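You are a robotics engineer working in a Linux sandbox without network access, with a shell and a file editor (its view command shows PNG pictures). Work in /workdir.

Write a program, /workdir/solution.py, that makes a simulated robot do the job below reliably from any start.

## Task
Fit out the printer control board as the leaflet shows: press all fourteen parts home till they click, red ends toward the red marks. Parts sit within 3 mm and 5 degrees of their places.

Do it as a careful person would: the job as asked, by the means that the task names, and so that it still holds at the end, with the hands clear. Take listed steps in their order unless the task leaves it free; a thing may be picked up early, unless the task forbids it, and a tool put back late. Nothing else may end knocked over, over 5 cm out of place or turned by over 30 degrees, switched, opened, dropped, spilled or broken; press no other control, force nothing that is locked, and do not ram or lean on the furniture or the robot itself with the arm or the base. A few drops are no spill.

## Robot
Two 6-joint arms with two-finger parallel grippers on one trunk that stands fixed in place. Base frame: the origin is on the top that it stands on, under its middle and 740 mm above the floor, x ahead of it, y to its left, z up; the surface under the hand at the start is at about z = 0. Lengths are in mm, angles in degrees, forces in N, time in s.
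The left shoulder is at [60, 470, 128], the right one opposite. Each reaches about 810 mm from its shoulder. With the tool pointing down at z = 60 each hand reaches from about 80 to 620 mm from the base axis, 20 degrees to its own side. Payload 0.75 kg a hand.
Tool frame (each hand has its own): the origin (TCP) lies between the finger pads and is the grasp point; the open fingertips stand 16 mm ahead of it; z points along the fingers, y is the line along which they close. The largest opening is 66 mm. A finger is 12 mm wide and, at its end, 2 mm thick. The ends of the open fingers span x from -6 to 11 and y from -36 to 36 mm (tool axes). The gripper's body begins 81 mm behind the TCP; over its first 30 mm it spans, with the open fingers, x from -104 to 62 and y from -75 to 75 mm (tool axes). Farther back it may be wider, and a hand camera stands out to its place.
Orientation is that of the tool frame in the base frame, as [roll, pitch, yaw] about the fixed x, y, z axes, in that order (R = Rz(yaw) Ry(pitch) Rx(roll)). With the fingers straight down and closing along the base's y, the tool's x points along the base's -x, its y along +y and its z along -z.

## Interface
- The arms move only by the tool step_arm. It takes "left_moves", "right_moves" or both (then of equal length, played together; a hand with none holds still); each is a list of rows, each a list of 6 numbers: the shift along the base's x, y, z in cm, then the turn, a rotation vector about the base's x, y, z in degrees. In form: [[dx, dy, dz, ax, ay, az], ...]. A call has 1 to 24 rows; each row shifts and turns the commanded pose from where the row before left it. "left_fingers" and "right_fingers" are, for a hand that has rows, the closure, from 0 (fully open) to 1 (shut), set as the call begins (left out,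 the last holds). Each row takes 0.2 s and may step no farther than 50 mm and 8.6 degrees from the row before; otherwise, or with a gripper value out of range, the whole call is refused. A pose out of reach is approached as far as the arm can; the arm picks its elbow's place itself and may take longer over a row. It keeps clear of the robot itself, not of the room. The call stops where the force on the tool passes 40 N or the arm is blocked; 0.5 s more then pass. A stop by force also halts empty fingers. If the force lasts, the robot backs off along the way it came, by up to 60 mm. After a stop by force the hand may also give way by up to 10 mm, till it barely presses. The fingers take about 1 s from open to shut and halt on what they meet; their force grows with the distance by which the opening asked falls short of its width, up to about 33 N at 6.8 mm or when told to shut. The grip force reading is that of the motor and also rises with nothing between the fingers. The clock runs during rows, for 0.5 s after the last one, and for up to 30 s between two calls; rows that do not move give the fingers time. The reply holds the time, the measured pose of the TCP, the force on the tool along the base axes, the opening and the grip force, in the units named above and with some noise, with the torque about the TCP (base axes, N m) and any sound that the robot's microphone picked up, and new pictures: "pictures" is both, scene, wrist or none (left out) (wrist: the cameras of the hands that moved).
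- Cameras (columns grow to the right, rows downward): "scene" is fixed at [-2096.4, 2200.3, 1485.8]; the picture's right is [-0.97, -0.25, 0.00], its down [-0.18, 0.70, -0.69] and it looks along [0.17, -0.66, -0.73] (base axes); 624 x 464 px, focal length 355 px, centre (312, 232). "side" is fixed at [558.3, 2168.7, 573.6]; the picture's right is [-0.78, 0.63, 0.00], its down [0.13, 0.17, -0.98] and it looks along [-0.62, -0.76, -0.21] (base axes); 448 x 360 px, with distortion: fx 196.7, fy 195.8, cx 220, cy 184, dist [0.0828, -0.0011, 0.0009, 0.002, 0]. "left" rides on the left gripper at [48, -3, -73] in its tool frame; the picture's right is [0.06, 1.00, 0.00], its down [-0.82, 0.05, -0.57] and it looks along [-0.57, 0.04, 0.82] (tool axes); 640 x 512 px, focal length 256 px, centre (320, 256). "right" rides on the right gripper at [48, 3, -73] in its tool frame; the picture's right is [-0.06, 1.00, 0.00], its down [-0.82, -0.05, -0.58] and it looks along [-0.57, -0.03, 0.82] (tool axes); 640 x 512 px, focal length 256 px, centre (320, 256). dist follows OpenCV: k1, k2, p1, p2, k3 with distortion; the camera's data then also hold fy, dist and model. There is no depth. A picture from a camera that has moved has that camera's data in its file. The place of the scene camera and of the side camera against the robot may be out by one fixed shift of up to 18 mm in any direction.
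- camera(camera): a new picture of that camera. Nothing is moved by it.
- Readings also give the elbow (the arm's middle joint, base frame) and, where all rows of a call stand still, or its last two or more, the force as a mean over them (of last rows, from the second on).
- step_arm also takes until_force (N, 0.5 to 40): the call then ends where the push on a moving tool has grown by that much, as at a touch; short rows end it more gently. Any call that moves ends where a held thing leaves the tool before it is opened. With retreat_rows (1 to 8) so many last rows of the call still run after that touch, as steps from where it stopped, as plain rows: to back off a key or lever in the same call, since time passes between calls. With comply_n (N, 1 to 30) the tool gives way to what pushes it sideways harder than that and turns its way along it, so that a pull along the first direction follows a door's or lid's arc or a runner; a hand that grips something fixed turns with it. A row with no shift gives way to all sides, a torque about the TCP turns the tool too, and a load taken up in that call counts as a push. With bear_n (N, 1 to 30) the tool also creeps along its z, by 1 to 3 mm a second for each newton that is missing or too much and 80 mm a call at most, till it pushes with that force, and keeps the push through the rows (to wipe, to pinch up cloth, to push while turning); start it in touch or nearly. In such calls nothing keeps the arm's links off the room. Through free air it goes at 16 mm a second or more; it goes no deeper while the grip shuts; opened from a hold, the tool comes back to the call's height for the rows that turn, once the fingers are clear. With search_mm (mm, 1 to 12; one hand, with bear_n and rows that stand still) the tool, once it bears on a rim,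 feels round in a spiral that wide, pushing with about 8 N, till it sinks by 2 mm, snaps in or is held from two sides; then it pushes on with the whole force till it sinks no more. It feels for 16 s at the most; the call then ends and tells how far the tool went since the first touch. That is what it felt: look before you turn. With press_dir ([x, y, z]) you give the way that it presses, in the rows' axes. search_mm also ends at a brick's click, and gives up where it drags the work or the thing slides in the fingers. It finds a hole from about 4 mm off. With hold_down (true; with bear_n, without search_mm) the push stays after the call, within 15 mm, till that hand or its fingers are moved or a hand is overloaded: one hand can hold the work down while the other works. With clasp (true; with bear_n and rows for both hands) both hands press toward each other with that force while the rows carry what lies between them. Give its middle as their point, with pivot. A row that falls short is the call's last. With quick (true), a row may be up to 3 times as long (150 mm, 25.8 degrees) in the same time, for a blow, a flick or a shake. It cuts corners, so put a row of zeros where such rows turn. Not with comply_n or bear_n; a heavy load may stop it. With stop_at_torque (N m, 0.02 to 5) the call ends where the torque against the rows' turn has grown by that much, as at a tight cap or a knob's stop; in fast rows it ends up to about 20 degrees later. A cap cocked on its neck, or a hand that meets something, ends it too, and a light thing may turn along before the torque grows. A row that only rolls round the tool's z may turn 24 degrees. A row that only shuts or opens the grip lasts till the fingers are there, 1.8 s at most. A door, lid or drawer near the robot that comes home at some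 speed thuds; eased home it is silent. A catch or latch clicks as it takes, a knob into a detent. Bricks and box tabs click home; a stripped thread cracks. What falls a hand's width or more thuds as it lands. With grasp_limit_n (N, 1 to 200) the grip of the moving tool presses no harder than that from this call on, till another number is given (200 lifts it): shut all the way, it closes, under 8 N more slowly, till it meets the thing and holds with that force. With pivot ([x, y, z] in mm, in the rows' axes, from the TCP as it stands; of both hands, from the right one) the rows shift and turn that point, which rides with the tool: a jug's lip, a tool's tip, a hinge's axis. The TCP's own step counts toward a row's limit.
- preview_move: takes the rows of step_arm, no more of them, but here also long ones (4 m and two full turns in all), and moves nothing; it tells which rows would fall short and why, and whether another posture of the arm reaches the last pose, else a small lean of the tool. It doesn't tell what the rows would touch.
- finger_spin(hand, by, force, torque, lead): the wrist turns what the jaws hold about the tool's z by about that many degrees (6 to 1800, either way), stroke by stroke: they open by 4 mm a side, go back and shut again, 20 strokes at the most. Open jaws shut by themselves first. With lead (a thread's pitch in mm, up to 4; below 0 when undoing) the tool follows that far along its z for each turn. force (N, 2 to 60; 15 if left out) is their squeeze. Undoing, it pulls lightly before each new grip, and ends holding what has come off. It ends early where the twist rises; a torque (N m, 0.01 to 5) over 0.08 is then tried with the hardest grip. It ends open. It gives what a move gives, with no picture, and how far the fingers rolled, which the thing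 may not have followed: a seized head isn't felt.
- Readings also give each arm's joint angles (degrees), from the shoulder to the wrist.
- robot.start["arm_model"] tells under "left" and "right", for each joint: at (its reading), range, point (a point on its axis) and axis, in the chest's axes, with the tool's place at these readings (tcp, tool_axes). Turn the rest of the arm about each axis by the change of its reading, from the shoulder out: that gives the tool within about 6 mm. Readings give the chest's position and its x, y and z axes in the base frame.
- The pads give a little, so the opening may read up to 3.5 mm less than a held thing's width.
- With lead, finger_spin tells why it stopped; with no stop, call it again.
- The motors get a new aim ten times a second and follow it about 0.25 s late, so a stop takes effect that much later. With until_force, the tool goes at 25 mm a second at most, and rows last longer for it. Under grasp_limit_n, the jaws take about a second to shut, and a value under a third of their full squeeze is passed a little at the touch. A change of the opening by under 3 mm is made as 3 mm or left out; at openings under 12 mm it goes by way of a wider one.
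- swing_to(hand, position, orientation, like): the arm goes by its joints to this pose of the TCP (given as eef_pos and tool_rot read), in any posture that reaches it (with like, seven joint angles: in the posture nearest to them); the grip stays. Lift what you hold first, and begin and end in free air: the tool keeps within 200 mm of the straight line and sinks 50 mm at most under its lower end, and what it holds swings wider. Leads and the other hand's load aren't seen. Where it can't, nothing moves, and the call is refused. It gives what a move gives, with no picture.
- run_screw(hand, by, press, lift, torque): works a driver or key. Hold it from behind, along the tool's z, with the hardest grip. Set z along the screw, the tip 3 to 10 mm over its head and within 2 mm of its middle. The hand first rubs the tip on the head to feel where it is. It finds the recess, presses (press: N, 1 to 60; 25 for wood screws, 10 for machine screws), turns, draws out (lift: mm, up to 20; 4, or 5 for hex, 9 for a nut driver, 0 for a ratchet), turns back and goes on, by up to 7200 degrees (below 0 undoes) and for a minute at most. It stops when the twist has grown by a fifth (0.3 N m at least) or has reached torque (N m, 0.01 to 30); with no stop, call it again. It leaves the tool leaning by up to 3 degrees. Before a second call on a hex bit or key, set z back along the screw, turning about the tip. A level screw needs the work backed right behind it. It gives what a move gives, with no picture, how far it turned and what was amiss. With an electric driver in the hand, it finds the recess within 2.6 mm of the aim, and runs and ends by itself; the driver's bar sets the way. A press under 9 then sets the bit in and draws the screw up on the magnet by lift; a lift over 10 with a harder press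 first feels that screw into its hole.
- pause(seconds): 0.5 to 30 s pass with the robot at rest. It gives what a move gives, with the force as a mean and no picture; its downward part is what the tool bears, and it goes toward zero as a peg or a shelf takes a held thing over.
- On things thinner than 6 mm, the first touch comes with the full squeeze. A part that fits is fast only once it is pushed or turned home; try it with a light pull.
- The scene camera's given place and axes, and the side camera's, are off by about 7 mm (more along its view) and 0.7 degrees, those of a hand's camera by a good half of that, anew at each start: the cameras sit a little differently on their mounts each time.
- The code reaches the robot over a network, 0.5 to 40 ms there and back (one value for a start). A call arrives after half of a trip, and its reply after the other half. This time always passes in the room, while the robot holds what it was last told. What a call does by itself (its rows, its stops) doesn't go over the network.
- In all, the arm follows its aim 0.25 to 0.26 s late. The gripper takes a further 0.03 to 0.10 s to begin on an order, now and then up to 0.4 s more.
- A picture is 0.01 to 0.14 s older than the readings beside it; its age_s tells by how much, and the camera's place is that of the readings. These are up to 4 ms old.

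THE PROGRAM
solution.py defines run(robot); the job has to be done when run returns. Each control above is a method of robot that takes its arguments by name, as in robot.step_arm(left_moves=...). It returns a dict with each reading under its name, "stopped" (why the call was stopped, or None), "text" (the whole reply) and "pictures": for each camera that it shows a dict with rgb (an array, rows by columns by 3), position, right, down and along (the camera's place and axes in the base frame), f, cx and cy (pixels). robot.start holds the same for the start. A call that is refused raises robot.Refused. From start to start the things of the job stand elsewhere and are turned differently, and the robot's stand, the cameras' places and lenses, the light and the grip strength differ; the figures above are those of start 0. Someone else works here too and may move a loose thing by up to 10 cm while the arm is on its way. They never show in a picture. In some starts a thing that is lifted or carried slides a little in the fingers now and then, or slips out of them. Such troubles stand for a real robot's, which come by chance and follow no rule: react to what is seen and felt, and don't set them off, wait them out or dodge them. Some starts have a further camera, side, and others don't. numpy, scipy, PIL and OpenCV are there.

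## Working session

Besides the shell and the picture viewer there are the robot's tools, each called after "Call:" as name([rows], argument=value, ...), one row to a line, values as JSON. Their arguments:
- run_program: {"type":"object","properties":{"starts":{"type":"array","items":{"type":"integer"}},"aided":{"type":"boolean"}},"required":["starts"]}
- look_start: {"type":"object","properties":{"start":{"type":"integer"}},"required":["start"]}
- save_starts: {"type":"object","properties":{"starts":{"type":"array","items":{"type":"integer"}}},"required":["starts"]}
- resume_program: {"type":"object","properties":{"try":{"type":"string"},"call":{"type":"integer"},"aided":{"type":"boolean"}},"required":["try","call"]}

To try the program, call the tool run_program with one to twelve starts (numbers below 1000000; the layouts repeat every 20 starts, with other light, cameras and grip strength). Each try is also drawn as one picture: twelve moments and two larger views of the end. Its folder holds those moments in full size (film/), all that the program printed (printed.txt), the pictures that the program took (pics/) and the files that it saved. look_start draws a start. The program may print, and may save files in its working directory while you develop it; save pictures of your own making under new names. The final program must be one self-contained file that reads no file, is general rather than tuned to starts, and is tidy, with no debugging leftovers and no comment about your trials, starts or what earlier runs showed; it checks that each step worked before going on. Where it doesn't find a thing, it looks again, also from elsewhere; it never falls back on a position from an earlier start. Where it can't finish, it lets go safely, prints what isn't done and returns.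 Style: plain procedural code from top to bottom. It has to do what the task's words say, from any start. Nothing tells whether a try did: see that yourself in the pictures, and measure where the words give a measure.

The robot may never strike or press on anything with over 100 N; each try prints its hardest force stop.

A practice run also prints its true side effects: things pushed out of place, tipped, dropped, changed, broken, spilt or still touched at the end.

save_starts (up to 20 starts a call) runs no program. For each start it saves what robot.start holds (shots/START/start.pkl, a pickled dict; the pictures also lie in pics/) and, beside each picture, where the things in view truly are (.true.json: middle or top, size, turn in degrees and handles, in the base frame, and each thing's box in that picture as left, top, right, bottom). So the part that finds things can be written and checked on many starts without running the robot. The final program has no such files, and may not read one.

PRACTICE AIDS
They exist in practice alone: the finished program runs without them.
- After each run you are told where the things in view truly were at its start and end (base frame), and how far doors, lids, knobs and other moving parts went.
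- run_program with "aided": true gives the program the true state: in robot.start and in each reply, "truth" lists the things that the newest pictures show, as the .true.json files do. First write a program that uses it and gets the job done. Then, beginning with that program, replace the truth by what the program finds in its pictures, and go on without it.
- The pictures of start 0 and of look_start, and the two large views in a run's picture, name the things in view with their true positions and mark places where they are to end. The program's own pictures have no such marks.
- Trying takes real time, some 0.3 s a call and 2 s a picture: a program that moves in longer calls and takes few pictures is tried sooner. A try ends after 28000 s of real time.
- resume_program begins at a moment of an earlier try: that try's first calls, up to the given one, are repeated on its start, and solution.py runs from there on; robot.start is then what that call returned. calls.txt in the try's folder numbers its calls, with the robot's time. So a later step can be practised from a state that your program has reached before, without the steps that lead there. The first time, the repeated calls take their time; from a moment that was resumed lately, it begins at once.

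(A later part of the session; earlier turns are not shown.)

```bash
cd /workdir && cat src/a_geo.py src/b_models.py src/c_vis.py
```

```text
"""Fits out the printer control board.

The hand cameras find the board and measure the soft arms against it. Then each part is found on the table by matching
a model of it, taken up, watched in the hand, set over its socket and pressed till it clicks.
"""
import cv2
import numpy as np
from scipy.spatial import ConvexHull
from scipy.spatial.transform import Rotation

inv = np.linalg.inv
norm = np.linalg.norm


# Poses and solids. Lengths are in mm, angles in degrees; a pose is a 4 x 4 matrix.

def frame(p=(0, 0, 0), turn=(0, 0, 0)):
    """Pose from a shift and a rotation vector."""
    T = np.eye(4)
    T[:3, :3] = cv2.Rodrigues(np.radians(np.array(turn, float)))[0]
    T[:3, 3] = p
    return T


def twist(T):
    """Shift and rotation vector of a pose, as six numbers."""
    return np.r_[T[:3, 3], Rotation.from_matrix(T[:3, :3]).as_rotvec(degrees=True)]


def apply(T, points):
    return np.asarray(points, float) @ T[:3, :3].T + T[:3, 3]


def raised(T, by):
    return frame((0, 0, by)) @ T


def hull(points, paint):
    """A convex solid: its corners, its face planes and its paint."""
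    points = np.array(points, float)
    return points, np.unique(ConvexHull(points).equations.round(4) + 0.0, axis=0), paint


def box(x, y, sx, sy, z0, z1, paint, bevel=0.0):
    half = np.array([sx, sy, z1 - z0]) / 2
    corners = np.array([(a, b, c) for a in (-1, 1) for b in (-1, 1) for c in (-1, 1)])
    cuts = bevel * (1 - np.eye(3)) if bevel else np.zeros((1, 3))
    return hull(np.vstack([corners * (half - cut) for cut in cuts]) + (x, y, (z0 + z1) / 2), paint)


def drum(x, y, diameter, z0, z1, paint, sides=16):
    angles = np.arange(sides) * 2 * np.pi / sides
    return hull([(x + diameter / 2 * np.cos(a), y + diameter / 2 * np.sin(a), z) for a in angles for z in (z0, z1)], paint)


def shell(x, y, sx, sy, wall, z0, z1, paint):
    return ([box(x + a * (sx - wall) / 2, y, wall, sy, z0, z1, paint) for a in (-1, 1)]
            + [box(x, y + a * (sy - wall) / 2, sx - 2 * wall, wall, z0, z1, paint) for a in (-1, 1)])


def corners_of(solids):
    return np.vstack([solid[0] for solid in solids])


def moved(solids, T):
    return [(apply(T, points), planes @ inv(T), paint) for points, planes, paint in solids]


def loosely(T, point, shift, turn):
    """Spread of a pose in its own frame, from spreads of a shift and of a turn about one of its points along the outer axes."""
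    A = np.zeros((6, 6))
    A[:3, :3] = A[3:, 3:] = T[:3, :3].T
    A[:3, 3:] = np.radians(np.cross(np.array(point, float), T[:3, :3])).T
    return A @ np.diag(np.r_[shift, turn] ** 2.0) @ A.T


# What the things look like.

BLACK, SILVER, RED, YELLOW, GREEN, BLUE, PURPLE, LIME, ORANGE, GOLD, SOCKET, PRINT, WOOD, MAT = range(14)
PAINTS = np.array([(52, 48, 44), (195, 182, 162), (205, 50, 42), (250, 220, 55), (82, 168, 80), (58, 95, 175), (100, 48, 108),
                   (150, 165, 98), (210, 113, 48), (180, 130, 60), (75, 72, 70), (215, 205, 185), (205, 175, 115), (80, 100, 130)], 'f')


def header(count, y):
    """Two rows of pins with their plastic strips."""
    return ([box(0, s * y, 2.54 * count, 2.5, 5.6, 8.1, BLACK) for s in (-1, 1)]
            + [box((k - (count - 1) / 2) * 2.54, s * y, 0.7, 0.7, 0, 10.1, GOLD) for s in (-1, 1) for k in range(count)])


def fuse(paint):
    return dict(size=(19, 5.5, 19), key=paint, fine=[], depth=6.5, grips=[(0, 19, (0, 0, 13.5), True)],
                solids=[box(0, 0, 19, 5.5, 6.5, 19, paint, 0.7)] + [box(s * 4.55, 0, 5.1, 0.8, 0, 7, SILVER) for s in (-1, 1)])


# A part's frame has its origin at the pin tips, z up and x toward the red end. 'depth' is how far it goes into its
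# socket; a grip is the axis that the fingers close along, the width there, the place of the fingertips, and whether
# the part can be pressed home in it.
KINDS = {
    'display': dict(size=(46, 32, 15.7), key=LIME, fine=header(12, 14), depth=5.6,
                    grips=[(0, 46, (0, 0, 3.5), True), (1, 32, (0, 0, 3), False)], solids=[
        box(0, 0, 46, 32, 8.1, 9.7, BLUE), box(-1.9, 0, 38.2, 23, 9.7, 15.55, BLACK), box(-1.9, 0, 35, 20.2, 15.55, 15.7, LIME),
        box(20.6, 0, 4.6, 18, 9.7, 12.3, RED)]),
    'processor': dict(size=(53, 26, 13.6), key=RED, fine=header(15, 11.5), depth=5.6,
                      grips=[(0, 52, (0, 0, 3.5), True), (1, 26, (0, 0, 3), False)], solids=[
        box(0, 0, 52, 26, 8.1, 9.7, BLACK), box(6.1, 0, 18, 17.2, 9.7, 13, SILVER), box(22.3, 0, 6.9, 18, 9.7, 11.5, RED),
        box(-23.1, 0, 7.6, 8.8, 9.7, 13.6, SILVER)]),
    'driver': dict(size=(20.5, 15.5, 22.9), key=BLUE, fine=header(8, 6.35), depth=5.6,
                   grips=[(1, 10.1, (-1, 0, 14), True), (0, 12.7, (-1.7, 0, 16), True)], solids=[
        box(0, 0, 20.5, 15.5, 8.1, 9.7, PURPLE), box(-1.7, 0, 12.7, 10.1, 9.7, 11.9, BLUE), box(7.9, 0, 4.3, 9.3, 9.7, 12.4, RED),
        *[box(-1.7, 2.25 * k, 12.7, 1.1, 11.9, 22.9, BLUE) for k in range(-2, 3)]]),
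    'relay': dict(size=(22, 16, 30), key=BLUE, fine=[], depth=8, grips=[(0, 22, (0, 0, 16), True), (1, 16, (0, 0, 16), True)], solids=[
        box(0, 0, 22, 16, 8, 30, BLUE, 0.8), *[box(6 * s, 0, 0.8, 6, 0, 8, GOLD) for s in (-1, 1)]]),
    'yellow fuse': fuse(YELLOW),
    'red fuse': fuse(RED),
    'knob': dict(size=(18, 18, 16.3), key=SILVER, fine=[], depth=10, grips=[(0, 18, (0, 0, 5), True)], solids=[
        drum(0, 0, 17.8, 0, 16, BLACK), drum(0, 0, 14.2, 16, 16.3, SILVER)]),
    'terminal': dict(size=(17, 14, 24.5), key=GREEN, fine=[], depth=8, grips=[(0, 17, (0, 0, 14), True), (1, 14, (0, 0, 14), True)], solids=[
        box(0, 0, 17, 14, 8, 24, GREEN, 0.5), box(0, 0, 14.8, 7, 0, 9, GREEN, 0.5),
        *[box(5.1 * k, 4.6 * s, 2.85, 2.85, 24, 24.6 if s else 24.1, ORANGE if s else BLACK) for k in (-1, 0, 1) for s in (-1, 0, 1)]])}


def outline_of(kind, T):
    return apply(T, corners_of(KINDS[kind]['solids'] + KINDS[kind]['fine']))


# The board's frame has its origin in the middle of the printed face, x toward the drivers and y toward the fuses.
# The sockets in the order of the leaflet's steps, the low parts of a step first: the kind of part, the middle of the mouth, and the part's turn.
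SOCKETS = [('display', (-42, -8, 8.4), -90), ('processor', (-2, -26, 8.4), -90),
           *[('driver', (34, y, 8.4), 180) for y in (75, 37, -1, -39)],
           ('red fuse', (-4, 80, 8.5), 90), ('yellow fuse', (-38, 80, 8.5), 90), ('relay', (-10, 42, 10), 90), ('relay', (-42, 42, 10), 90),
           ('knob', (-42, -52, 20), 0), *[('terminal', (x, -84, 10), 90) for x in (40, 2, -36)]]
BOARD_HEIGHT = 20
BOARD = [box(0, 0, 143.6, 229.6, -18, -9, WOOD), box(0, 0, 124, 208, -1.6, 0, PRINT),
         box(-42, -35, 18, 4, 0, 0.1, RED), box(-2, -56, 18, 4, 0, 0.1, RED),
         box(-38, 80, 14, 26, 0, 0.1, YELLOW), box(-4, 80, 14, 26, 0, 0.1, RED),
         box(-38, 80, 6.8, 20.4, 0, 8.5, SOCKET), box(-4, 80, 6.8, 20.4, 0, 8.5, SOCKET),
         box(-56, -8, 5.6, 33.4, 0, 8.4, SOCKET), box(-28, -8, 5.6, 33.4, 0, 8.4, SOCKET),
         box(-13.4, -26, 5.6, 41.1, 0, 8.4, SOCKET), box(9.4, -26, 5.6, 41.1, 0, 8.4, SOCKET),
         box(-42, -52, 12, 12, 0, 7, SILVER), drum(-42, -52, 5, 7, 20, SILVER, 8),
         *[solid for y in (75, 37, -1, -39) for solid in (
             box(18, y, 4, 14, 0, 0.1, RED), drum(34, y, 5, 0, 6, SOCKET, 8),
             box(34, y - 6.35, 23.3, 5.6, 0, 8.4, SOCKET), box(34, y + 6.35, 23.3, 5.6, 0, 8.4, SOCKET))],
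         *[box(x, y, 15.2, 9.6, 0, 10, SOCKET) for x in (-10, -42) for y in (36, 48)],
         *[solid for x in (40, 2, -36) for solid in shell(x, -84, 11.4, 19.4, 2.4, 0, 10, GREEN)]]

# The rest of the work place, in the same frame: the mats, the rack's plate and holders, and the scrap tray.
MATS = [box(-10, 10, 300, 500, -20, -18, MAT), box(-10, 480, 300, 420, -20, -18, MAT)]
PLATE = box(-5, -175, 250, 44, -20, -15, SOCKET)
FIXTURES = ([box(x, -175, width, 21, -15, -6, SOCKET) for x, width in ((94, 13), (42, 13), (-9, 13), (-65, 8), (-110, 8))]
            + shell(5, 336, 87, 112, 5, -18, 4, RED))
GROUND = [box(0, 30, 220, 330, -19, -18, MAT)]

# The foot and the post between the arms, in the base frame.
MAST = [box(0, 0, 100, 100, 0, 80, BLACK), box(-40, 0, 130, 50, 80, 400, BLACK)]


def fingers(gap):
    """The fingers' four bars, in the tool's frame."""
    return [hull([(edge + slant * d + w * (width + widening * d), s * (gap / 2 + y), 16 - d) for d in (0, 54) for w in (0, 1)
                  for y in (0.105 * d, 1.44 + thickening * d)], BLACK)
            for s in (-1, 1) for edge, slant, width, widening, thickening in ((8.29, 0.194, -9.6, 0, 0.448), (-1.63, -0.379, 9, -0.011, 0.422))]


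def knuckles(gap):
    """The fingers' roots, drawn generously."""
    profile = (6, -26), (17, -26), (28, -42), (28, -58), (6, -58)
    return ([hull([(x, s * (gap / 2 + y), z) for y in (3, 26) for x, z in profile], BLACK) for s in (-1, 1)]
            + [box(-6, s * (gap / 2 + 14), 50, 24, -72, -34, BLACK) for s in (-1, 1)])


# Drawing the models and fitting them to pictures.

def render(bodies, lens, window, scale, up):
    """Draws (solids, pose in the camera) pairs. Gives inverse depth, face number, and each face's body, paint and shade."""
    f, cx, cy = lens
    u0, v0, u1, v1 = window
    xs = (((np.arange(round((u1 - u0) * scale)) + 0.5) / scale + u0 - cx) / f).astype('f')
    ys = (((np.arange(round((v1 - v0) * scale)) + 0.5) / scale + v0 - cy) / f).astype('f')
    near = np.zeros((len(ys), len(xs)), 'f')
    face = np.zeros(near.shape, np.int32)
    owners, paints, shades = [-1], [0], [0]
    for index, (solids, T) in enumerate(bodies):
        for points, planes, paint in solids:
            q = points @ T[:3, :3].T + T[:3, 3]
            if q[:, 2].max() < 1:
                continue
            q = q[:, :2] / np.maximum(q[:, 2:], 1e-3)
            i0, i1 = np.searchsorted(xs, (q[:, 0].min(), q[:, 0].max()))
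            j0, j1 = np.searchsorted(ys, (q[:, 1].min(), q[:, 1].max()))
            if i0 == i1 or j0 == j1:
                continue
            n = planes[:, :3] @ T[:3, :3].T
            d = planes[:, 3] - n @ T[:3, 3] + 1e-7
            front = d > 0
            if not front.any():
                continue
            k = (-n / d[:, None]).astype('f')
            w = (k[:, :1] * xs[i0:i1])[:, None, :] + (k[:, 1:2] * ys[j0:j1] + k[:, 2:])[:, :, None]
            entry = w[front].min(0)
            hit = (entry > w[~front].max(0)) & (entry > near[j0:j1, i0:i1])
            near[j0:j1, i0:i1][hit] = entry[hit]
            face[j0:j1, i0:i1][hit] = len(owners) + w[:, hit][front].argmin(0)
            owners += [index] * int(front.sum())
            paints += [paint] * int(front.sum())
            shades += list(0.62 + 0.38 * np.clip(n[front] @ up, -0.4, 1))
    return near, face, np.array(owners), np.array(paints), np.array(shades, 'f')[:, None]


def cover_of(shot, bodies):
    height, width = shot['rgb'].shape[:2]
    face = render(bodies, shot['lens'], (0, 0, width, height), 0.5, shot['up'])[1]
    return cv2.resize((face > 0).astype('u1'), (width, height), interpolation=cv2.INTER_NEAREST) > 0


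def project(lens, points):
    return points[..., :2] / np.maximum(points[..., 2:], 1e-3) * lens[0] + lens[1:]


def window_of(shot, solids, T, margin):
    uv = project(shot['lens'], apply(T, corners_of(solids)))
    size = shot['rgb'].shape[1::-1]
    return (*np.clip(uv.min(0) - margin, 0, size).astype(int), *np.clip(uv.max(0) + margin + 1, 0, size).astype(int))


def fill_in(image, known, sigma):
    """The image with its unknown pixels filled from the known ones around them."""
    known = known.astype('f')[..., None]
    total, weight = image * known, known + 0
    for s, share in ((sigma, 1e-2), (4 * sigma, 1e-4)):
        total = total + share * cv2.GaussianBlur(image * known, (0, 0), s)
        weight = weight + share * cv2.GaussianBlur(known, (0, 0), s)[..., None]
    return total / (weight + 1e-9)


def grow(mask, by):
    return cv2.dilate(mask.astype('u1'), cv2.getStructuringElement(cv2.MORPH_ELLIPSE, (2 * by + 1,) * 2)) > 0


def sample(image, uv):
    return cv2.remap(image, uv.astype('f'), None, cv2.INTER_LINEAR, borderMode=cv2.BORDER_REPLICATE)


def match_edges(shot, solids, T, others, reach, scale, own_colours=False):
    """Finds the edges of the drawn body in the picture, each along its normal."""
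    window = u0, v0, u1, v1 = window_of(shot, solids, T, reach + 6)
    if min(u1 - u0, v1 - v0) < 12:
        return None
    near, face, owners, paints, shades = render([(solids, T)] + others, shot['lens'], window, scale, shot['up'])
    colours = PAINTS[paints] * shades
    real = shot['rgb'][v0:v1, u0:u1]
    size = (u1 - u0, v1 - v0)
    small = cv2.resize(face, size, interpolation=cv2.INTER_NEAREST_EXACT)
    hidden = shot['hidden'][v0:v1, u0:u1]
    if own_colours:
        clean = cv2.morphologyEx(small.astype('f'), cv2.MORPH_GRADIENT, np.ones((3, 3))) == 0
        trust = (np.where(clean, 1, 0.15) * (small > 0) * ~hidden).ravel()
        count = np.bincount(small.ravel(), trust, len(colours))[:, None]
        total = np.stack([np.bincount(small.ravel(), trust * real[..., c].ravel(), len(colours)) for c in range(3)], 1)
        alike = (paints[:, None] == paints) & (owners[:, None] == owners)
        colours = colours * (alike @ total + 8 * colours) / (alike @ (count * colours) + 8 * colours + 1e-3)
        colours = ((total + 3 * colours) / (count + 3)).astype('f')
    drawn = cv2.resize(colours[face], size, interpolation=cv2.INTER_AREA)
    cover = cv2.resize((face > 0).astype('f'), size, interpolation=cv2.INTER_AREA)
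    if cover.min() < 1:
        drawn += (1 - cover[..., None]) * fill_in(real, ~grow((cover > 0) | hidden, min(reach, 3)), 2)
    drawn = cv2.GaussianBlur(drawn, (0, 0), 0.7)
    gx, gy = cv2.Sobel(drawn, -1, 1, 0) / 8, cv2.Sobel(drawn, -1, 0, 1) / 8
    xx, xy, yy = (gx * gx).sum(2), (gx * gy).sum(2), (gy * gy).sum(2)
    strength = np.sqrt(xx + yy)
    angle = 0.5 * np.arctan2(2 * xy, xx - yy)
    nearest = cv2.resize(cv2.dilate(near, np.ones((2 * scale + 1,) * 2)), size, interpolation=cv2.INTER_NEAREST_EXACT)
    own = cv2.resize(cv2.dilate(near * (owners[face] == 0), np.ones((2 * scale + 1,) * 2)), size, interpolation=cv2.INTER_NEAREST_EXACT)
    usable = (strength > 5) & (own > 0) & (own == nearest) & ~grow(hidden, 2)
    usable[:3] = usable[-3:] = usable[:, :3] = usable[:, -3:] = False
    v, u = np.nonzero(usable)
    if len(u) < 20:
        return None
    uv, n = np.c_[u, v].astype('f'), np.c_[np.cos(angle[v, u]), np.sin(angle[v, u])]
    ridge = np.flatnonzero(strength[v, u] >= sample(strength, np.stack([uv + n, uv - n], 1)).max(1))
    ridge = ridge[::len(ridge) // 1500 + 1]
    if len(ridge) < 12:
        return None
    u, v, uv, n = u[ridge], v[ridge], uv[ridge], n[ridge]
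    along = np.c_[-n[:, 1], n[:, 0]]

    def slopes(image, half):
        line = uv[:, None] + np.arange(-half, half + 0.1, 0.5)[None, :, None] * n[:, None]
        profile = sum(sample(image, line + k * along[:, None]) for k in (-1, 0, 1)) / 3
        return profile[:, 2:] - profile[:, :-2], profile.mean((1, 2))

    wanted, level = slopes(drawn, 2.5)
    seen, light = slopes(real, 2.5 + reach)
    seen = np.lib.stride_tricks.sliding_window_view(seen, wanted.shape[1], axis=1)
    energy = (wanted ** 2).sum((1, 2))[:, None] + 1e-3
    floor = energy * (0.3 * (light + 20) / (level + 20))[:, None] ** 2
    fit = np.einsum('nkcs,nsc->nk', seen, wanted) / np.sqrt(energy * ((seen ** 2).sum((2, 3)) + floor + 150))
    shifts = np.arange(-reach, reach + 0.1, 0.5)
    k = (fit * np.exp(-0.3 * (shifts / reach) ** 2))[:, 1:-1].argmax(1) + 1
    a, b, c = (fit[np.arange(len(k)), k + j] for j in (-1, 0, 1))
    offset = shifts[k] + 0.5 * np.clip(0.5 * (a - c) / np.minimum(a - 2 * b + c, -1e-6), -1, 1)
    weight = np.clip((b - 0.35) / 0.45, 0, 1) ** 2
    rays = np.c_[(uv + [u0 + 0.5, v0 + 0.5] - shot['lens'][1:]) / shot['lens'][0], np.ones(len(uv))]
    pull = np.c_[n, -(n * rays[:, :2]).sum(1)] * (shot['lens'][0] * own[v, u])[:, None] @ T[:3, :3]
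    points = apply(inv(T), rays / own[v, u][:, None])
    return dict(J=np.c_[pull, np.radians(np.cross(points, pull))], offset=offset, weight=weight,
                drawn=drawn, real=real, inside=(own > 0) & ~hidden)


def fit_pose(shot, solids, T, spread, reaches, others=(), scale=1, own_colours=False, prior=None):
    """Refines a body's pose in the camera. Gives the pose, the share of its edges that fit, and the information matrix."""
    prior = T if prior is None else prior
    stiff = np.diag(1 / np.array(spread, float) ** 2) if np.ndim(spread) == 1 else inv(spread)
    for reach in reaches:
        m = match_edges(shot, solids, T, list(others), reach, scale, own_colours and reach <= 3)
        if m is None:
            return prior, 0.0, np.zeros((6, 6))
        x, back = np.zeros(6), twist(inv(T) @ prior)
        for tolerance in np.array([1, 0.7, 0.5, 0.35, 0.25, 0.25]) * reach + 0.2:
            w = 0.3 * m['weight'] / (1 + ((m['offset'] - m['J'] @ x) / tolerance) ** 2) ** 2
            information = m['J'].T @ (m['J'] * w[:, None])
            x = np.linalg.solve(information + stiff, m['J'].T @ (w * m['offset']) + stiff @ back)
        T = T @ frame(x[:3], x[3:])
    return T, float(np.mean(m['weight'] * (abs(m['offset'] - m['J'] @ x) < 0.8))), information


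def contrast(image, known, sigma):
    """Log colour less its local mean, and zero where unknown."""
    log, known = np.log(image + 25), known.astype('f')[..., None]
    mean = cv2.GaussianBlur(log * known, (0, 0), sigma) / (cv2.GaussianBlur(known, (0, 0), sigma)[..., None] + 1e-4)
    return cv2.GaussianBlur((log - mean) * known, (0, 0), 0.8)


def ground_point(shot, uv, height):
    ray = shot['pose'][:3, :3] @ np.r_[(np.array(uv) - shot['lens'][1:]) / shot['lens'][0], 1]
    return shot['pose'][:3, 3] + ray * (height - shot['pose'][2, 3]) / min(ray[2], -0.05)


def search_pose(shot, solids, ground, guesses):
    """Rough poses of a large flat body in the camera, where its drawing best matches the picture; the best first."""
    height, width = shot['hidden'].shape
    size = (width // 4, height // 4)
    real = contrast(cv2.resize(shot['rgb'], size, interpolation=cv2.INTER_AREA), cv2.resize(shot['hidden'].astype('f'), size) < 0.01, 5)

    def slid(T, reach):
        C = inv(shot['pose']) @ T
        _, face, owners, paints, shades = render([(solids, C), (ground, C)], shot['lens'], (0, 0, width, height), 0.25, shot['up'])
        own = (owners[face] == 0) & ~shot['hidden'][2::4, 2::4]
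        if own.sum() < 200:
            return 0, T
        drawn = contrast((PAINTS[paints] * shades)[face], face > 0, 5)
        match = cv2.matchTemplate(np.pad(real, ((reach, reach), (reach, reach), (0, 0))), drawn, cv2.TM_CCORR) / norm(drawn)
        _, score, _, at = cv2.minMaxLoc(match)
        uv = 4 * np.argwhere(own).mean(0)[::-1]
        return score, frame(ground_point(shot, uv + 4 * (np.array(at) - reach), T[2, 3]) - ground_point(shot, uv, T[2, 3])) @ T

    found = sorted((slid(slid(T, 20)[1], 6) for T in guesses), key=lambda f: -f[0])[:3]
    for step in (1, 1, 0.6, 0.4, 0.25):
        for change in np.diag([0, 0, 14, 4, 4, 4])[2:] * step:
            found = [max(f, *[slid(f[1] @ frame(s * change[:3], s * change[3:]), 4) for s in (-1, 1)], key=lambda f: f[0]) for f in found]
    return [inv(shot['pose']) @ T for score, T in sorted(found, key=lambda f: -f[0])]
```

View /workdir/runs/032_start181/film.png

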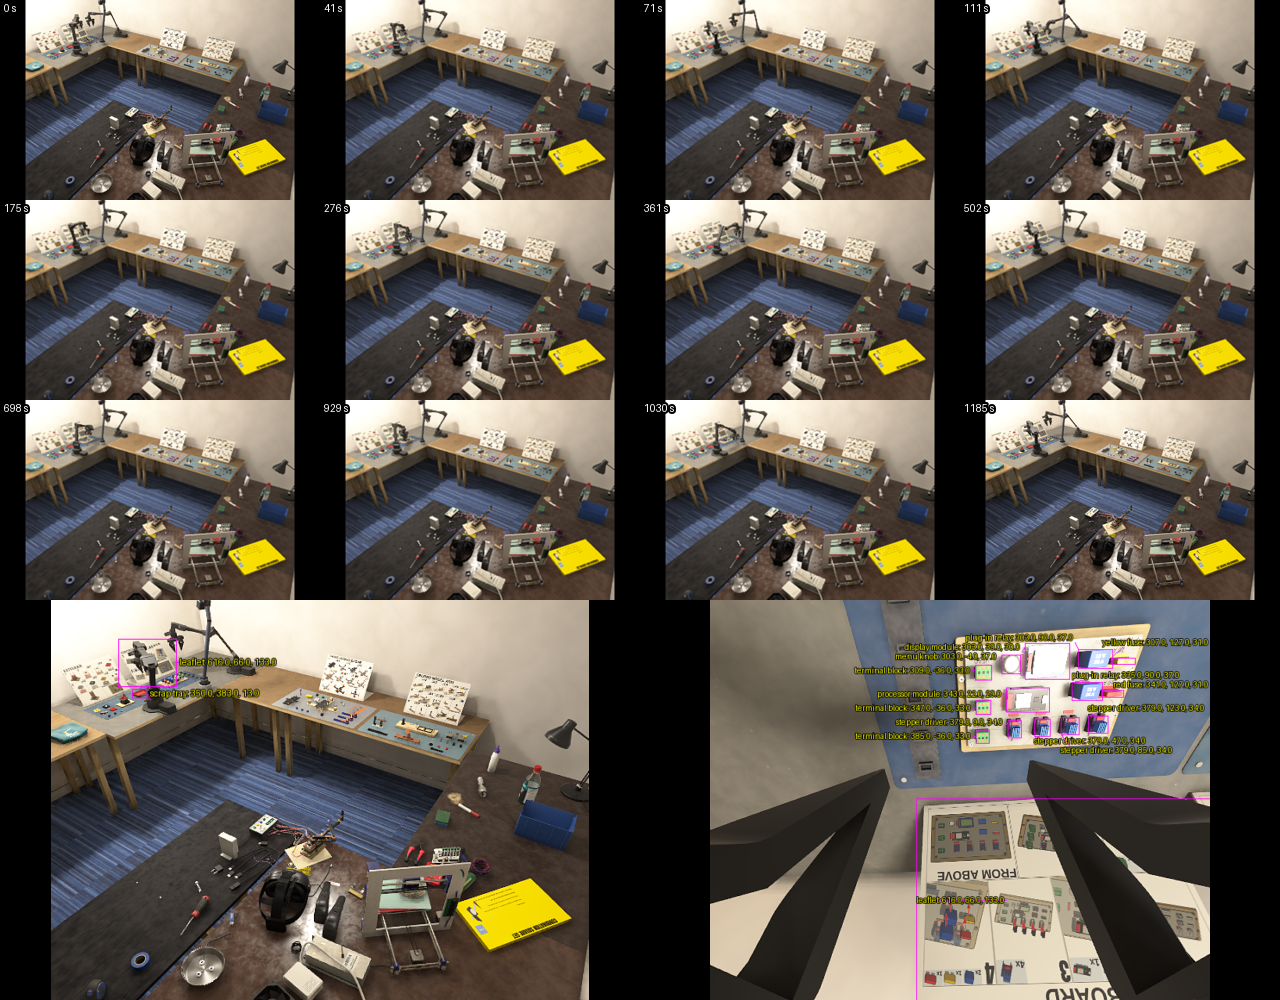

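```bash
cd /workdir && cat src/d_find.py src/e_arm.py
```

```text
# Finding loose parts.

UPRIGHT, ON_FACE, ON_END = (0, 0, 0), (90, 0, 0), (0, 90, 0)
RESTS = {'display': [(UPRIGHT, 360)], 'processor': [(UPRIGHT, 360)], 'knob': [(UPRIGHT, 1)],
         'driver': [(UPRIGHT, 360), ((101.6, 0, 0), 360), ((-101.6, 0, 0), 360), ((0, -99.5, 0), 360)],
         'relay': [(UPRIGHT, 180), (ON_FACE, 360), (ON_END, 360)], 'terminal': [(UPRIGHT, 180), (ON_FACE, 360), (ON_END, 360)],
         'yellow fuse': [(ON_FACE, 360)], 'red fuse': [(ON_FACE, 360)]}


def paint_costs():
    """For each colour, on a grid, and each paint: how unlikely that paint is to look so, with shade and glare."""
    colours = np.log(np.stack(np.meshgrid(*[np.arange(24, 276, 8, dtype='f')] * 3, indexing='ij'), -1))
    costs = np.full((32, 32, 32, GOLD + 1), 8, 'f')
    for paint in range(GOLD + 1):
        for gain in np.exp(np.arange(-1, 0.5, 0.1)):
            for glare in (0, 10, 22, 36, 52, 70, 90, 115, 145, 180):
                seen = np.log(np.minimum(gain * PAINTS[paint] + glare * np.array([1, 0.96, 0.9]), 255) + 20).astype('f')
                cost = ((colours - seen) ** 2).sum(-1) / 0.11 ** 2 + (np.log(gain / 0.85) / 0.36) ** 2 + (glare / 14) ** 0.6
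                costs[..., paint] = np.minimum(costs[..., paint], cost)
    return costs


PAINT_COSTS = paint_costs()


def middle(kind, T):
    return apply(T, (0, 0, KINDS[kind]['size'][2] / 2))


def resting(kind, rest, place, yaw):
    """Pose of a part that rests this way with its middle over this place."""
    T = frame(turn=rest) @ frame((0, 0, -KINDS[kind]['size'][2] / 2))
    return frame(place, (0, 0, yaw)) @ raised(T, -outline_of(kind, T)[:, 2].min())


def costs_of(image):
    cells = np.clip(image / 8, 0, 31).astype(int)
    return PAINT_COSTS[cells[..., 0], cells[..., 1], cells[..., 2]]


def weigh_colours(shot, floor, scenery):
    """Notes for each paint how much better it explains each pixel than the table round that pixel does."""
    image = cv2.GaussianBlur(shot['rgb'], (0, 0), 0.6)
    covered = shot['hidden'] | grow(cover_of(shot, scenery), 2)
    pixels = shot['lens'][0] / (shot['pose'][2, 3] - floor)
    small = cv2.resize(image, None, fx=0.25, fy=0.25, interpolation=cv2.INTER_AREA)
    known = cv2.resize(covered.astype('f'), small.shape[1::-1], interpolation=cv2.INTER_AREA) == 0
    small = np.where(known[..., None], small, fill_in(small, known, 3)).astype('u1')
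    plain = cv2.resize(cv2.medianBlur(small, int(9 * pixels) * 2 + 1), image.shape[1::-1])
    change = np.log((image + 20) / (plain.astype('f') + 20))
    light = change.mean(2)
    tint = ((change - light[..., None]) ** 2).sum(2)
    strange = np.minimum(tint / 0.07 ** 2 + (light / np.where(light > 0, 0.12, 0.2)) ** 2, 10)
    full = (strange[..., None] - costs_of(image)).astype('f') * ~covered[..., None]
    half = (full[::2, ::2] + full[1::2, ::2] + full[::2, 1::2] + full[1::2, 1::2]) / 4
    return dict(shot, scenery=scenery, pixels=pixels, support=full,
                maps={scale: np.pad(m, ((40, 40), (40, 40), (0, 0))) for scale, m in ((1, full), (0.5, half))})


def overlap(shot, kind, T, reach):
    """Slides the drawn part over the evidence. Gives the best sum in square mm, its mean, and the pose shifted level to there."""
    solids, C = KINDS[kind]['solids'], inv(shot['pose'])
    centre = apply(C, middle(kind, T))
    pixels = shot['lens'][0] / centre[2]
    scale = 1 if pixels < 1.6 else 0.5
    u0, v0, u1, v1 = window_of(shot, solids, C @ T, 1)
    u0, v0, u1, v1 = u0 // 2 * 2, v0 // 2 * 2, u1 // 2 * 2, v1 // 2 * 2
    if min(u1 - u0, v1 - v0) < 6:
        return -1e9, 0, T
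    _, face, _, paints, _ = render([(solids, C @ T)], shot['lens'], (u0, v0, u1, v1), scale, shot['up'])
    slide = min(int(reach * pixels * scale) + 1, 40)
    patch = shot['maps'][scale][int(v0 * scale) + 40 - slide:int(v1 * scale) + 40 + slide, int(u0 * scale) + 40 - slide:int(u1 * scale) + 40 + slide]
    drawn = np.where(face > 0, paints[face], -1)
    total = sum(cv2.matchTemplate(np.ascontiguousarray(patch[..., paint]), (drawn == paint).astype('f'), cv2.TM_CCORR) for paint in set(paints[1:]))
    _, best, _, at = cv2.minMaxLoc(total + np.zeros((2 * slide + 1,) * 2, 'f'))
    place = ground_point(shot, project(shot['lens'], centre) + (np.array(at) - slide) / scale, middle(kind, T)[2])
    return best / (pixels * scale) ** 2, best / max((face > 0).sum(), 1), frame(place - middle(kind, T)) @ T


def in_sight(shot, points):
    """The share of these points that the picture shows."""
    u, v = project(shot['lens'], apply(inv(shot['pose']), points)).T
    height, width = shot['hidden'].shape
    inside = (u > 2) & (u < width - 2) & (v > 2) & (v < height - 2)
    return (~shot['hidden'][v[inside].astype(int), u[inside].astype(int)]).sum() / len(u)


def fit_part(shot, kind, T, scenery, spread, reaches, by_size=0.03):
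    """Refines a part's pose by its edges. Gives the pose, the share of edges that fit, and how sure this picture alone is."""
    C, centre = inv(shot['pose']), (0, 0, KINDS[kind]['size'][2] / 2)
    seen, edges, information = fit_pose(shot, KINDS[kind]['solids'], C @ T, spread, reaches, scenery, 2, True)
    ray = np.r_[apply(inv(seen), (0, 0, 0)) - centre, 0, 0, 0] * by_size
    doubt = inv(information + np.eye(6) / 900) + np.outer(ray, ray) + loosely(T, centre, [0.2] * 3, [1.2] * 3)
    return shot['pose'] @ seen, edges, doubt


def blend(estimates):
    """The mean of (pose, spread) pairs."""
    T = estimates[-1][0]
    total = sum(inv(spread) for _, spread in estimates)
    x = np.linalg.solve(total, sum(inv(spread) @ twist(inv(T) @ pose) for pose, spread in estimates))
    return T @ frame(x[:3], x[3:])


def on_table(kind, T, shift, turn):
    return loosely(T, (0, 0, KINDS[kind]['size'][2] / 2), shift, turn)


def judge(shot, kind, T, lean=1):
    """Refines a guess and rates it by its edges, its colours, and how well its main colour keeps within its outline."""
    solids, C = KINDS[kind]['solids'], inv(shot['pose'])
    if in_sight(shot, apply(T, corners_of(solids))) < 0.6:
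        return None
    pixels = shot['lens'][0] / apply(C, middle(kind, T))[2]
    T, edges, doubt = fit_part(shot, kind, T, shot['scenery'], on_table(kind, T, (3, 3, 1), (lean, lean, 10)), (4, 3, 2) if pixels > 1.4 else (3, 2))
    score, mean, _ = overlap(shot, kind, T, 0)
    if mean < 0.5:
        return None
    window = u0, v0, u1, v1 = window_of(shot, solids, C @ T, 9)
    inside = grow(render([(solids, C @ T)], shot['lens'], window, 1, shot['up'])[1] > 0, 1)
    ring = grow(inside, int(3 * pixels) + 1) & ~inside & ~shot['hidden'][v0:v1, u0:u1]
    spill = np.maximum(shot['support'][v0:v1, u0:u1, KINDS[kind]['key']], 0)[ring].sum() / (ring.sum() + 1)
    rating = mean + 5.6 * edges - 1.6 * spill
    if kind == 'knob':
        cap = apply(C @ T, [(x, y, 16.3) for x in np.arange(-3.5, 4) for y in np.arange(-3.5, 4)])
        shine = sample(shot['rgb'], project(shot['lens'], cap)[None] - 0.5).mean(2)
        rating -= 12 * max(0.85 - shine.min() / (shine.max() + 1), 0)
    return dict(kind=kind, pose=T, doubt=doubt, rating=rating, weight=np.log(score) + 1.3 * edges, pixels=pixels)


def judge_under_glare(shot, kind, T, lean):
    """Refines and rates a known part by its edges alone, where glare has turned it white."""
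    T, edges, doubt = fit_part(shot, kind, T, shot['scenery'], on_table(kind, T, (3, 3, 1), (lean, lean, 10)), (4, 3, 2))
    centre = apply(inv(shot['pose']), middle(kind, T))
    if edges < 0.35 or sample(shot['rgb'], project(shot['lens'], centre)[None, None]).min() < 200:
        return None
    return dict(kind=kind, pose=T, doubt=doubt, rating=4 + 5.6 * edges, weight=1.3 * edges, pixels=shot['lens'][0] / centre[2])


def guess_poses(shot, kind, uv, floor):
    """The best few ways for a part to lie with its main colour at a place in the picture."""
    spot = corners_of([s for s in KINDS[kind]['solids'] if s[2] == KINDS[kind]['key']]).mean(0)
    tried = []
    for rest, period in RESTS[kind]:
        ring = []
        for yaw in range(0, period, 20):
            T = resting(kind, rest, (0, 0, floor), yaw)
            ring.append(overlap(shot, kind, frame(ground_point(shot, uv, apply(T, spot)[2]) - apply(T, spot)) @ T, 7))
        tried += [t for k, t in enumerate(ring) if t[1] > 0.8 and t[0] >= max(ring[k - 1][0], ring[(k + 1) % len(ring)][0])]
    tried.sort(key=lambda t: -t[0])
    poses = []
    for score, mean, T in tried[:7]:
        if score > 0.7 * tried[0][0]:
            about = frame(middle(kind, T))
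            poses.append(max([(score, mean, T)] + [overlap(shot, kind, about @ frame(turn=(0, 0, turn)) @ inv(about) @ T, 2) for turn in (7, -7)],
                             key=lambda t: t[0])[2])
    return poses


def find_parts(shot, kinds, floor, wanted):
    """Rated guesses at parts of these kinds in a picture, at places that pass the test 'wanted'."""
    found = []
    for kind in kinds:
        evidence = np.maximum(shot['support'][..., KINDS[kind]['key']], 0)
        blobs = cv2.GaussianBlur(evidence, (0, 0), (1.5 if kind == 'processor' else 3.5) * shot['pixels'])
        peaks = (blobs == cv2.dilate(blobs, np.ones((int(16 * shot['pixels']),) * 2))) & (blobs > 1.2)
        peaks = [(u, v) for v, u in sorted(zip(*np.nonzero(peaks)), key=lambda at: -blobs[at]) if wanted(ground_point(shot, (u, v), floor + 10))]
        found += [judge(shot, kind, T) for uv in peaks[:12] for T in guess_poses(shot, kind, uv, floor)]
    return [part for part in found if part]


def without_doubles(found):
    kept = []
    for part in sorted(found, key=lambda p: -p['weight']):
        if not any(same_place(other, part) for other in kept):
            kept.append(part)
    return kept


def same_place(a, b):
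    """Whether the middle of one part lies in or close to the other."""
    for part, other in ((a, b), (b, a)):
        size = np.array(KINDS[part['kind']]['size'])
        at = np.r_[middle(other['kind'], other['pose'])[:2], middle(part['kind'], part['pose'])[2]]
        if (abs(apply(inv(part['pose']), at) - (0, 0, size[2] / 2)) < size / 2 + 3).all():
            return True
    return False


# Moving an arm.

SIDE = dict(left=1, right=-1)
TOOL = np.array([[0, 0, 1.0], [0, 1, 0], [-1, 0, 0]])
UPPER, OFFSET, FORE, HAND = 300.0, 60.0, 300.0, 199.7
JOINT_ENDS = np.array([170, 68, 174, 170, 121, 170])
REST = [[0.0] * 6]

# For each joint, in degrees and degrees per N m: the half width of its friction band and how that grows with the load,
# how far the reading droops under the aim, and how far the link sags under the reading.
SLACK = np.array([0.13, 0.57, 0.29, 0.11, 0.21, 0.12])
SLACK_PER_LOAD = np.array([0, 0.08, 0.02, 0, 0, 0])
DROOP = np.array([0, 0.18, 0.095, 0.8, 0.35, 0])
SAG = np.array([0, 0, 0, 0.35, 0.35, 0])


def spin(axis, degrees):
    c, s = np.cos(np.radians(degrees)), np.sin(np.radians(degrees))
    R = np.eye(3)
    a, b = (axis + 1) % 3, (axis + 2) % 3
    R[a, a], R[a, b], R[b, a], R[b, b] = c, -s, s, c
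    return R


def linkage(hand, q):
    """Joint places, joint axes and the tool's pose at these joint angles."""
    place, R = np.array([60, 470 * SIDE[hand], 128.0]), np.eye(3)
    places, axes = [], []
    for axis, angle, link in zip((2, 1, 1, 0, 1, 0), q - [0, 0, 90, 0, 0, 0],
                                 ((0, 0, 0), (OFFSET, 0, UPPER), (FORE, 0, 0), (0, 0, 0), (0, 0, 0), (HAND, 0, 0))):
        places.append(place)
        axes.append(R[:, axis])
        R = R @ spin(axis, angle)
        place = place + R @ link
    T = np.eye(4)
    T[:3, :3], T[:3, 3] = R @ TOOL, place
    return np.array(places), np.array(axes), T


def forward(hand, q):
    return linkage(hand, q)[2]


def jacobian(hand, q):
    """The tool's shift and turn for a degree of each joint."""
    places, axes, T = linkage(hand, q)
    return np.vstack([np.radians(np.cross(axes, T[:3, 3] - places)).T, axes.T])


def backward(hand, T):
    """Joint angles for a tool pose; out of reach, the elbow comes out straight."""
    F = T[:3, :3] @ TOOL.T
    wrist = T[:3, 3] - HAND * F[:, 0] - [60, 470 * SIDE[hand], 128]
    upper, crank = np.hypot(OFFSET, UPPER), np.arctan2(OFFSET, UPPER)
    bend = np.arccos(np.clip((wrist @ wrist - upper ** 2 - FORE ** 2) / (2 * upper * FORE), -1, 1))
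    lean = np.arctan2(np.hypot(*wrist[:2]), wrist[2]) - np.arctan2(FORE * np.sin(bend), upper + FORE * np.cos(bend))
    q = np.degrees([np.arctan2(wrist[1], wrist[0]), lean - crank, bend + crank])
    W = (spin(2, q[0]) @ spin(1, q[1] + q[2] - 90)).T @ F
    return np.r_[q, np.degrees([np.arctan2(W[1, 0], -W[2, 0]), np.arccos(np.clip(W[0, 0], -1, 1)), np.arctan2(W[0, 1], W[0, 2])])]


def weights(hand, q):
    """Torque of the arm's own weight on each joint, in N m."""
    places, axes, _ = linkage(hand, q)
    masses = ((1, 0.8, (places[1] + places[2]) / 2), (2, 0.75, (places[2] + places[3]) / 2 + 30 * axes[3]), (5, 0.85, places[4] + 90 * axes[5]))
    return sum(mass * 9.81e-3 * (np.arange(6) <= last) * ((at - places)[:, 0] * axes[:, 1] - (at - places)[:, 1] * axes[:, 0])
               for last, mass, at in masses)


def true_pose(arm, q=None):
    q = arm['q'] if q is None else q
    return forward(arm['hand'], q + arm['zero'] + arm['sag'] * weights(arm['hand'], q)) @ arm['tool']


def readings_for(arm, T):
    q = backward(arm['hand'], T @ inv(arm['tool'])) - arm['zero']
    return q - arm['sag'] * weights(arm['hand'], q)


def take_readings(arm, reply):
    hand = arm['hand']
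    T = frame(reply[hand + '_eef_pos'])
    T[:3, :3] = Rotation.from_euler('xyz', reply[hand + '_tool_rot'], degrees=True).as_matrix()
    arm.update(q=backward(hand, T), read=T, gap=reply[hand + '_finger_gap'], force=np.array(reply[hand + '_ft_force']), reply=reply)


def friction(arm, q):
    """The middle of the band of aims within which the joints stay at these readings, and its half width."""
    load = weights(arm['hand'], q)
    return q - arm['droop'] * load, arm['slack'] + SLACK_PER_LOAD * abs(load)


def aim_rates(arm):
    """How the joints' aims change with a shift of the commanded pose in the base frame and a turn of it in its own."""
    rates = inv(jacobian(arm['hand'], backward(arm['hand'], arm['aim'])))
    return np.c_[rates[:, :3], rates[:, 3:] @ arm['aim'][:3, :3]]


def reset_aim(arm):
    """At the start and after a stop, the commanded pose is the one that holds the arm where it is."""
    arm['aim'] = forward(arm['hand'], 0.2 * arm['q'] + 0.8 * friction(arm, arm['q'])[0])
    spread = 0.25 * inv(aim_rates(arm))
    arm['doubt'][:6] = arm['doubt'][:, :6] = 0
    arm['doubt'][:6, :6] = spread @ spread.T


def learn_aim(arm, side, known):
    """Corrects the commanded pose, the slack and the droop from the joints that are known to lie at one side of their band."""
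    centre, slack = friction(arm, arm['q'])
    miss = (centre + slack * side - backward(arm['hand'], arm['aim']))[known]
    H = np.c_[aim_rates(arm), -np.diag(side), np.diag(weights(arm['hand'], arm['q']))][known]
    doubt, noise = arm['doubt'] + np.diag([0.15] * 3 + [0.03] * 3 + [0] * 12) ** 2, 0.17 ** 2 * np.eye(len(miss))
    if miss @ np.linalg.solve(H @ doubt @ H.T + noise, miss) > 40:
        doubt = doubt + np.diag([10] * 3 + [1.5] * 3 + [0] * 12) ** 2
    gain = doubt @ H.T @ inv(H @ doubt @ H.T + noise)
    x = gain @ miss
    arm.update(aim=frame(x[:3]) @ arm['aim'] @ frame(turn=x[3:6]), slack=arm['slack'] + x[6:12], droop=arm['droop'] + x[12:],
               doubt=doubt - gain @ H @ doubt)


def rows_through(arm, aims):
    """Rows that take the commanded pose through these joint angles."""
    rows, last = [], arm['aim']
    for aim in aims:
        T = forward(arm['hand'], aim)
        row = np.r_[(T[:3, 3] - last[:3, 3]) / 10, twist(T @ inv(last))[3:]]
        count = int(max(norm(row[:3]) / 4.8, norm(row[3:]) / 8)) + 1
        rows += [(row / count).tolist()] * count
        last = T
    return rows


def play(arm, rows, picture=False, **options):
    """Runs any number of rows and keeps track of the readings and the commanded pose. Tells whether they all ran without a stop."""
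    for first in range(0, len(rows), 24):
        try:
            reply = arm['robot'].step_arm(**{arm['hand'] + '_moves': rows[first:first + 24]}, **options,
                                          pictures='wrist' if picture and first + 24 >= len(rows) else 'none')
        except arm['robot'].Refused as refusal:
            print('A move was refused:', refusal)
            return False
        for row in np.array(rows[first:first + 24]):
            arm['aim'] = frame(arm['aim'][:3, 3] + 10 * row[:3], row[3:]) @ frame(-arm['aim'][:3, 3]) @ arm['aim']
        arm['clicks'] += 'heard' in reply['text'] and 'snap' in reply['text']
        for each in arm['both']:
            take_readings(each, reply)
        if reply['stopped'] or 'out of reach' in reply['text']:
            for each in arm['both'] if reply['stopped'] else [arm]:
                reset_aim(each)
            return False
    return True


def drive(arm, path, picture=False, rest=1, free=True, **options):
    """Follows joint readings, aiming past each joint's friction in the way it turns. Tells whether it got through."""
    start = last = arm['q']
    centre, slack = friction(arm, start)
    lead = backward(arm['hand'], arm['aim']) - centre
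    side = before = np.clip(lead / slack, -1, 1)
    stuck = np.clip(lead - slack * side, -0.5, 0.5) * (len(path) == 1)
    aims, run = [], np.zeros(6)
    for q in path:
        side = np.clip(side + (q - last) / 0.04, -1, 1)
        run = np.clip(run + q - last, -0.5, 0.5)
        centre, slack = friction(arm, q)
        aims.append(centre + slack * side + stuck * (side == before))
        last = q
    if not play(arm, rows_through(arm, aims) + REST * rest, picture, **options):
        return False
    known = (abs(side) == 1) & ((run * side > 0.4) | ((arm['q'] - start) * side > 0.2) & (len(path) < 8))
    if free and known.any():
        learn_aim(arm, side, known)
    return True


def line(arm, start, end, step):
    """Joint readings along a straight way between two true poses."""
    turn = twist(end @ inv(start))[3:]
    count = int(max(norm(end[:3, 3] - start[:3, 3]) / step, norm(turn) / 6)) + 1
    path = []
    for share in np.arange(1, count + 1) / count:
        T = frame(turn=share * turn) @ start
        T[:3, 3] = start[:3, 3] + share * (end[:3, 3] - start[:3, 3])
        path.append(readings_for(arm, T))
    return path


def arc(start, end):
    """Joint readings evenly spaced between two sets of them."""
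    count = int(np.max(abs(end - start) / [3, 3, 4, 6, 6, 7])) + 1
    return [start + (end - start) * k / count for k in range(1, count + 1)]


def settle(arm, T, within, tries, point=(0, 0, 16), free=True):
    """Corrects the pose in small steps, mostly by the wrist, till a point of the tool is that close, across and in height.
    Tells whether it moved without a stop."""
    for _ in range(tries):
        now = true_pose(arm)
        miss = np.r_[apply(T, point) - apply(now, point), twist(T @ inv(now))[3:]]
        if norm(miss[:2]) < within[0] and abs(miss[2]) < within[1] and norm(miss[3:]) < 1.2:
            break
        J = jacobian(arm['hand'], arm['q'])
        J[:3] += np.radians(np.cross(J[3:].T, now[:3, :3] @ point)).T
        scale = np.array([1 / within[0], 1 / within[0], 1 / within[1], 0.6, 0.6, 0.6])
        best = None
        for joints in ((3, 4, 5), (0, 4, 5), (0, 1, 4, 5), (0, 1, 3, 4, 5), (0, 1, 2, 3, 4, 5)):
            A = (J * scale[:, None])[:, joints]
            step = np.linalg.lstsq(A, miss * scale, rcond=None)[0]
            cost = norm(A @ step - miss * scale) + 0.5 * (1 in joints) + 0.3 * (2 in joints) + 0.1 * (0 in joints)
            if best is None or cost < best[0]:
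                best = cost, np.bincount(joints, step, 6)
        if not drive(arm, [arm['q'] + best[1]], free=free):
            return False
    return True
```

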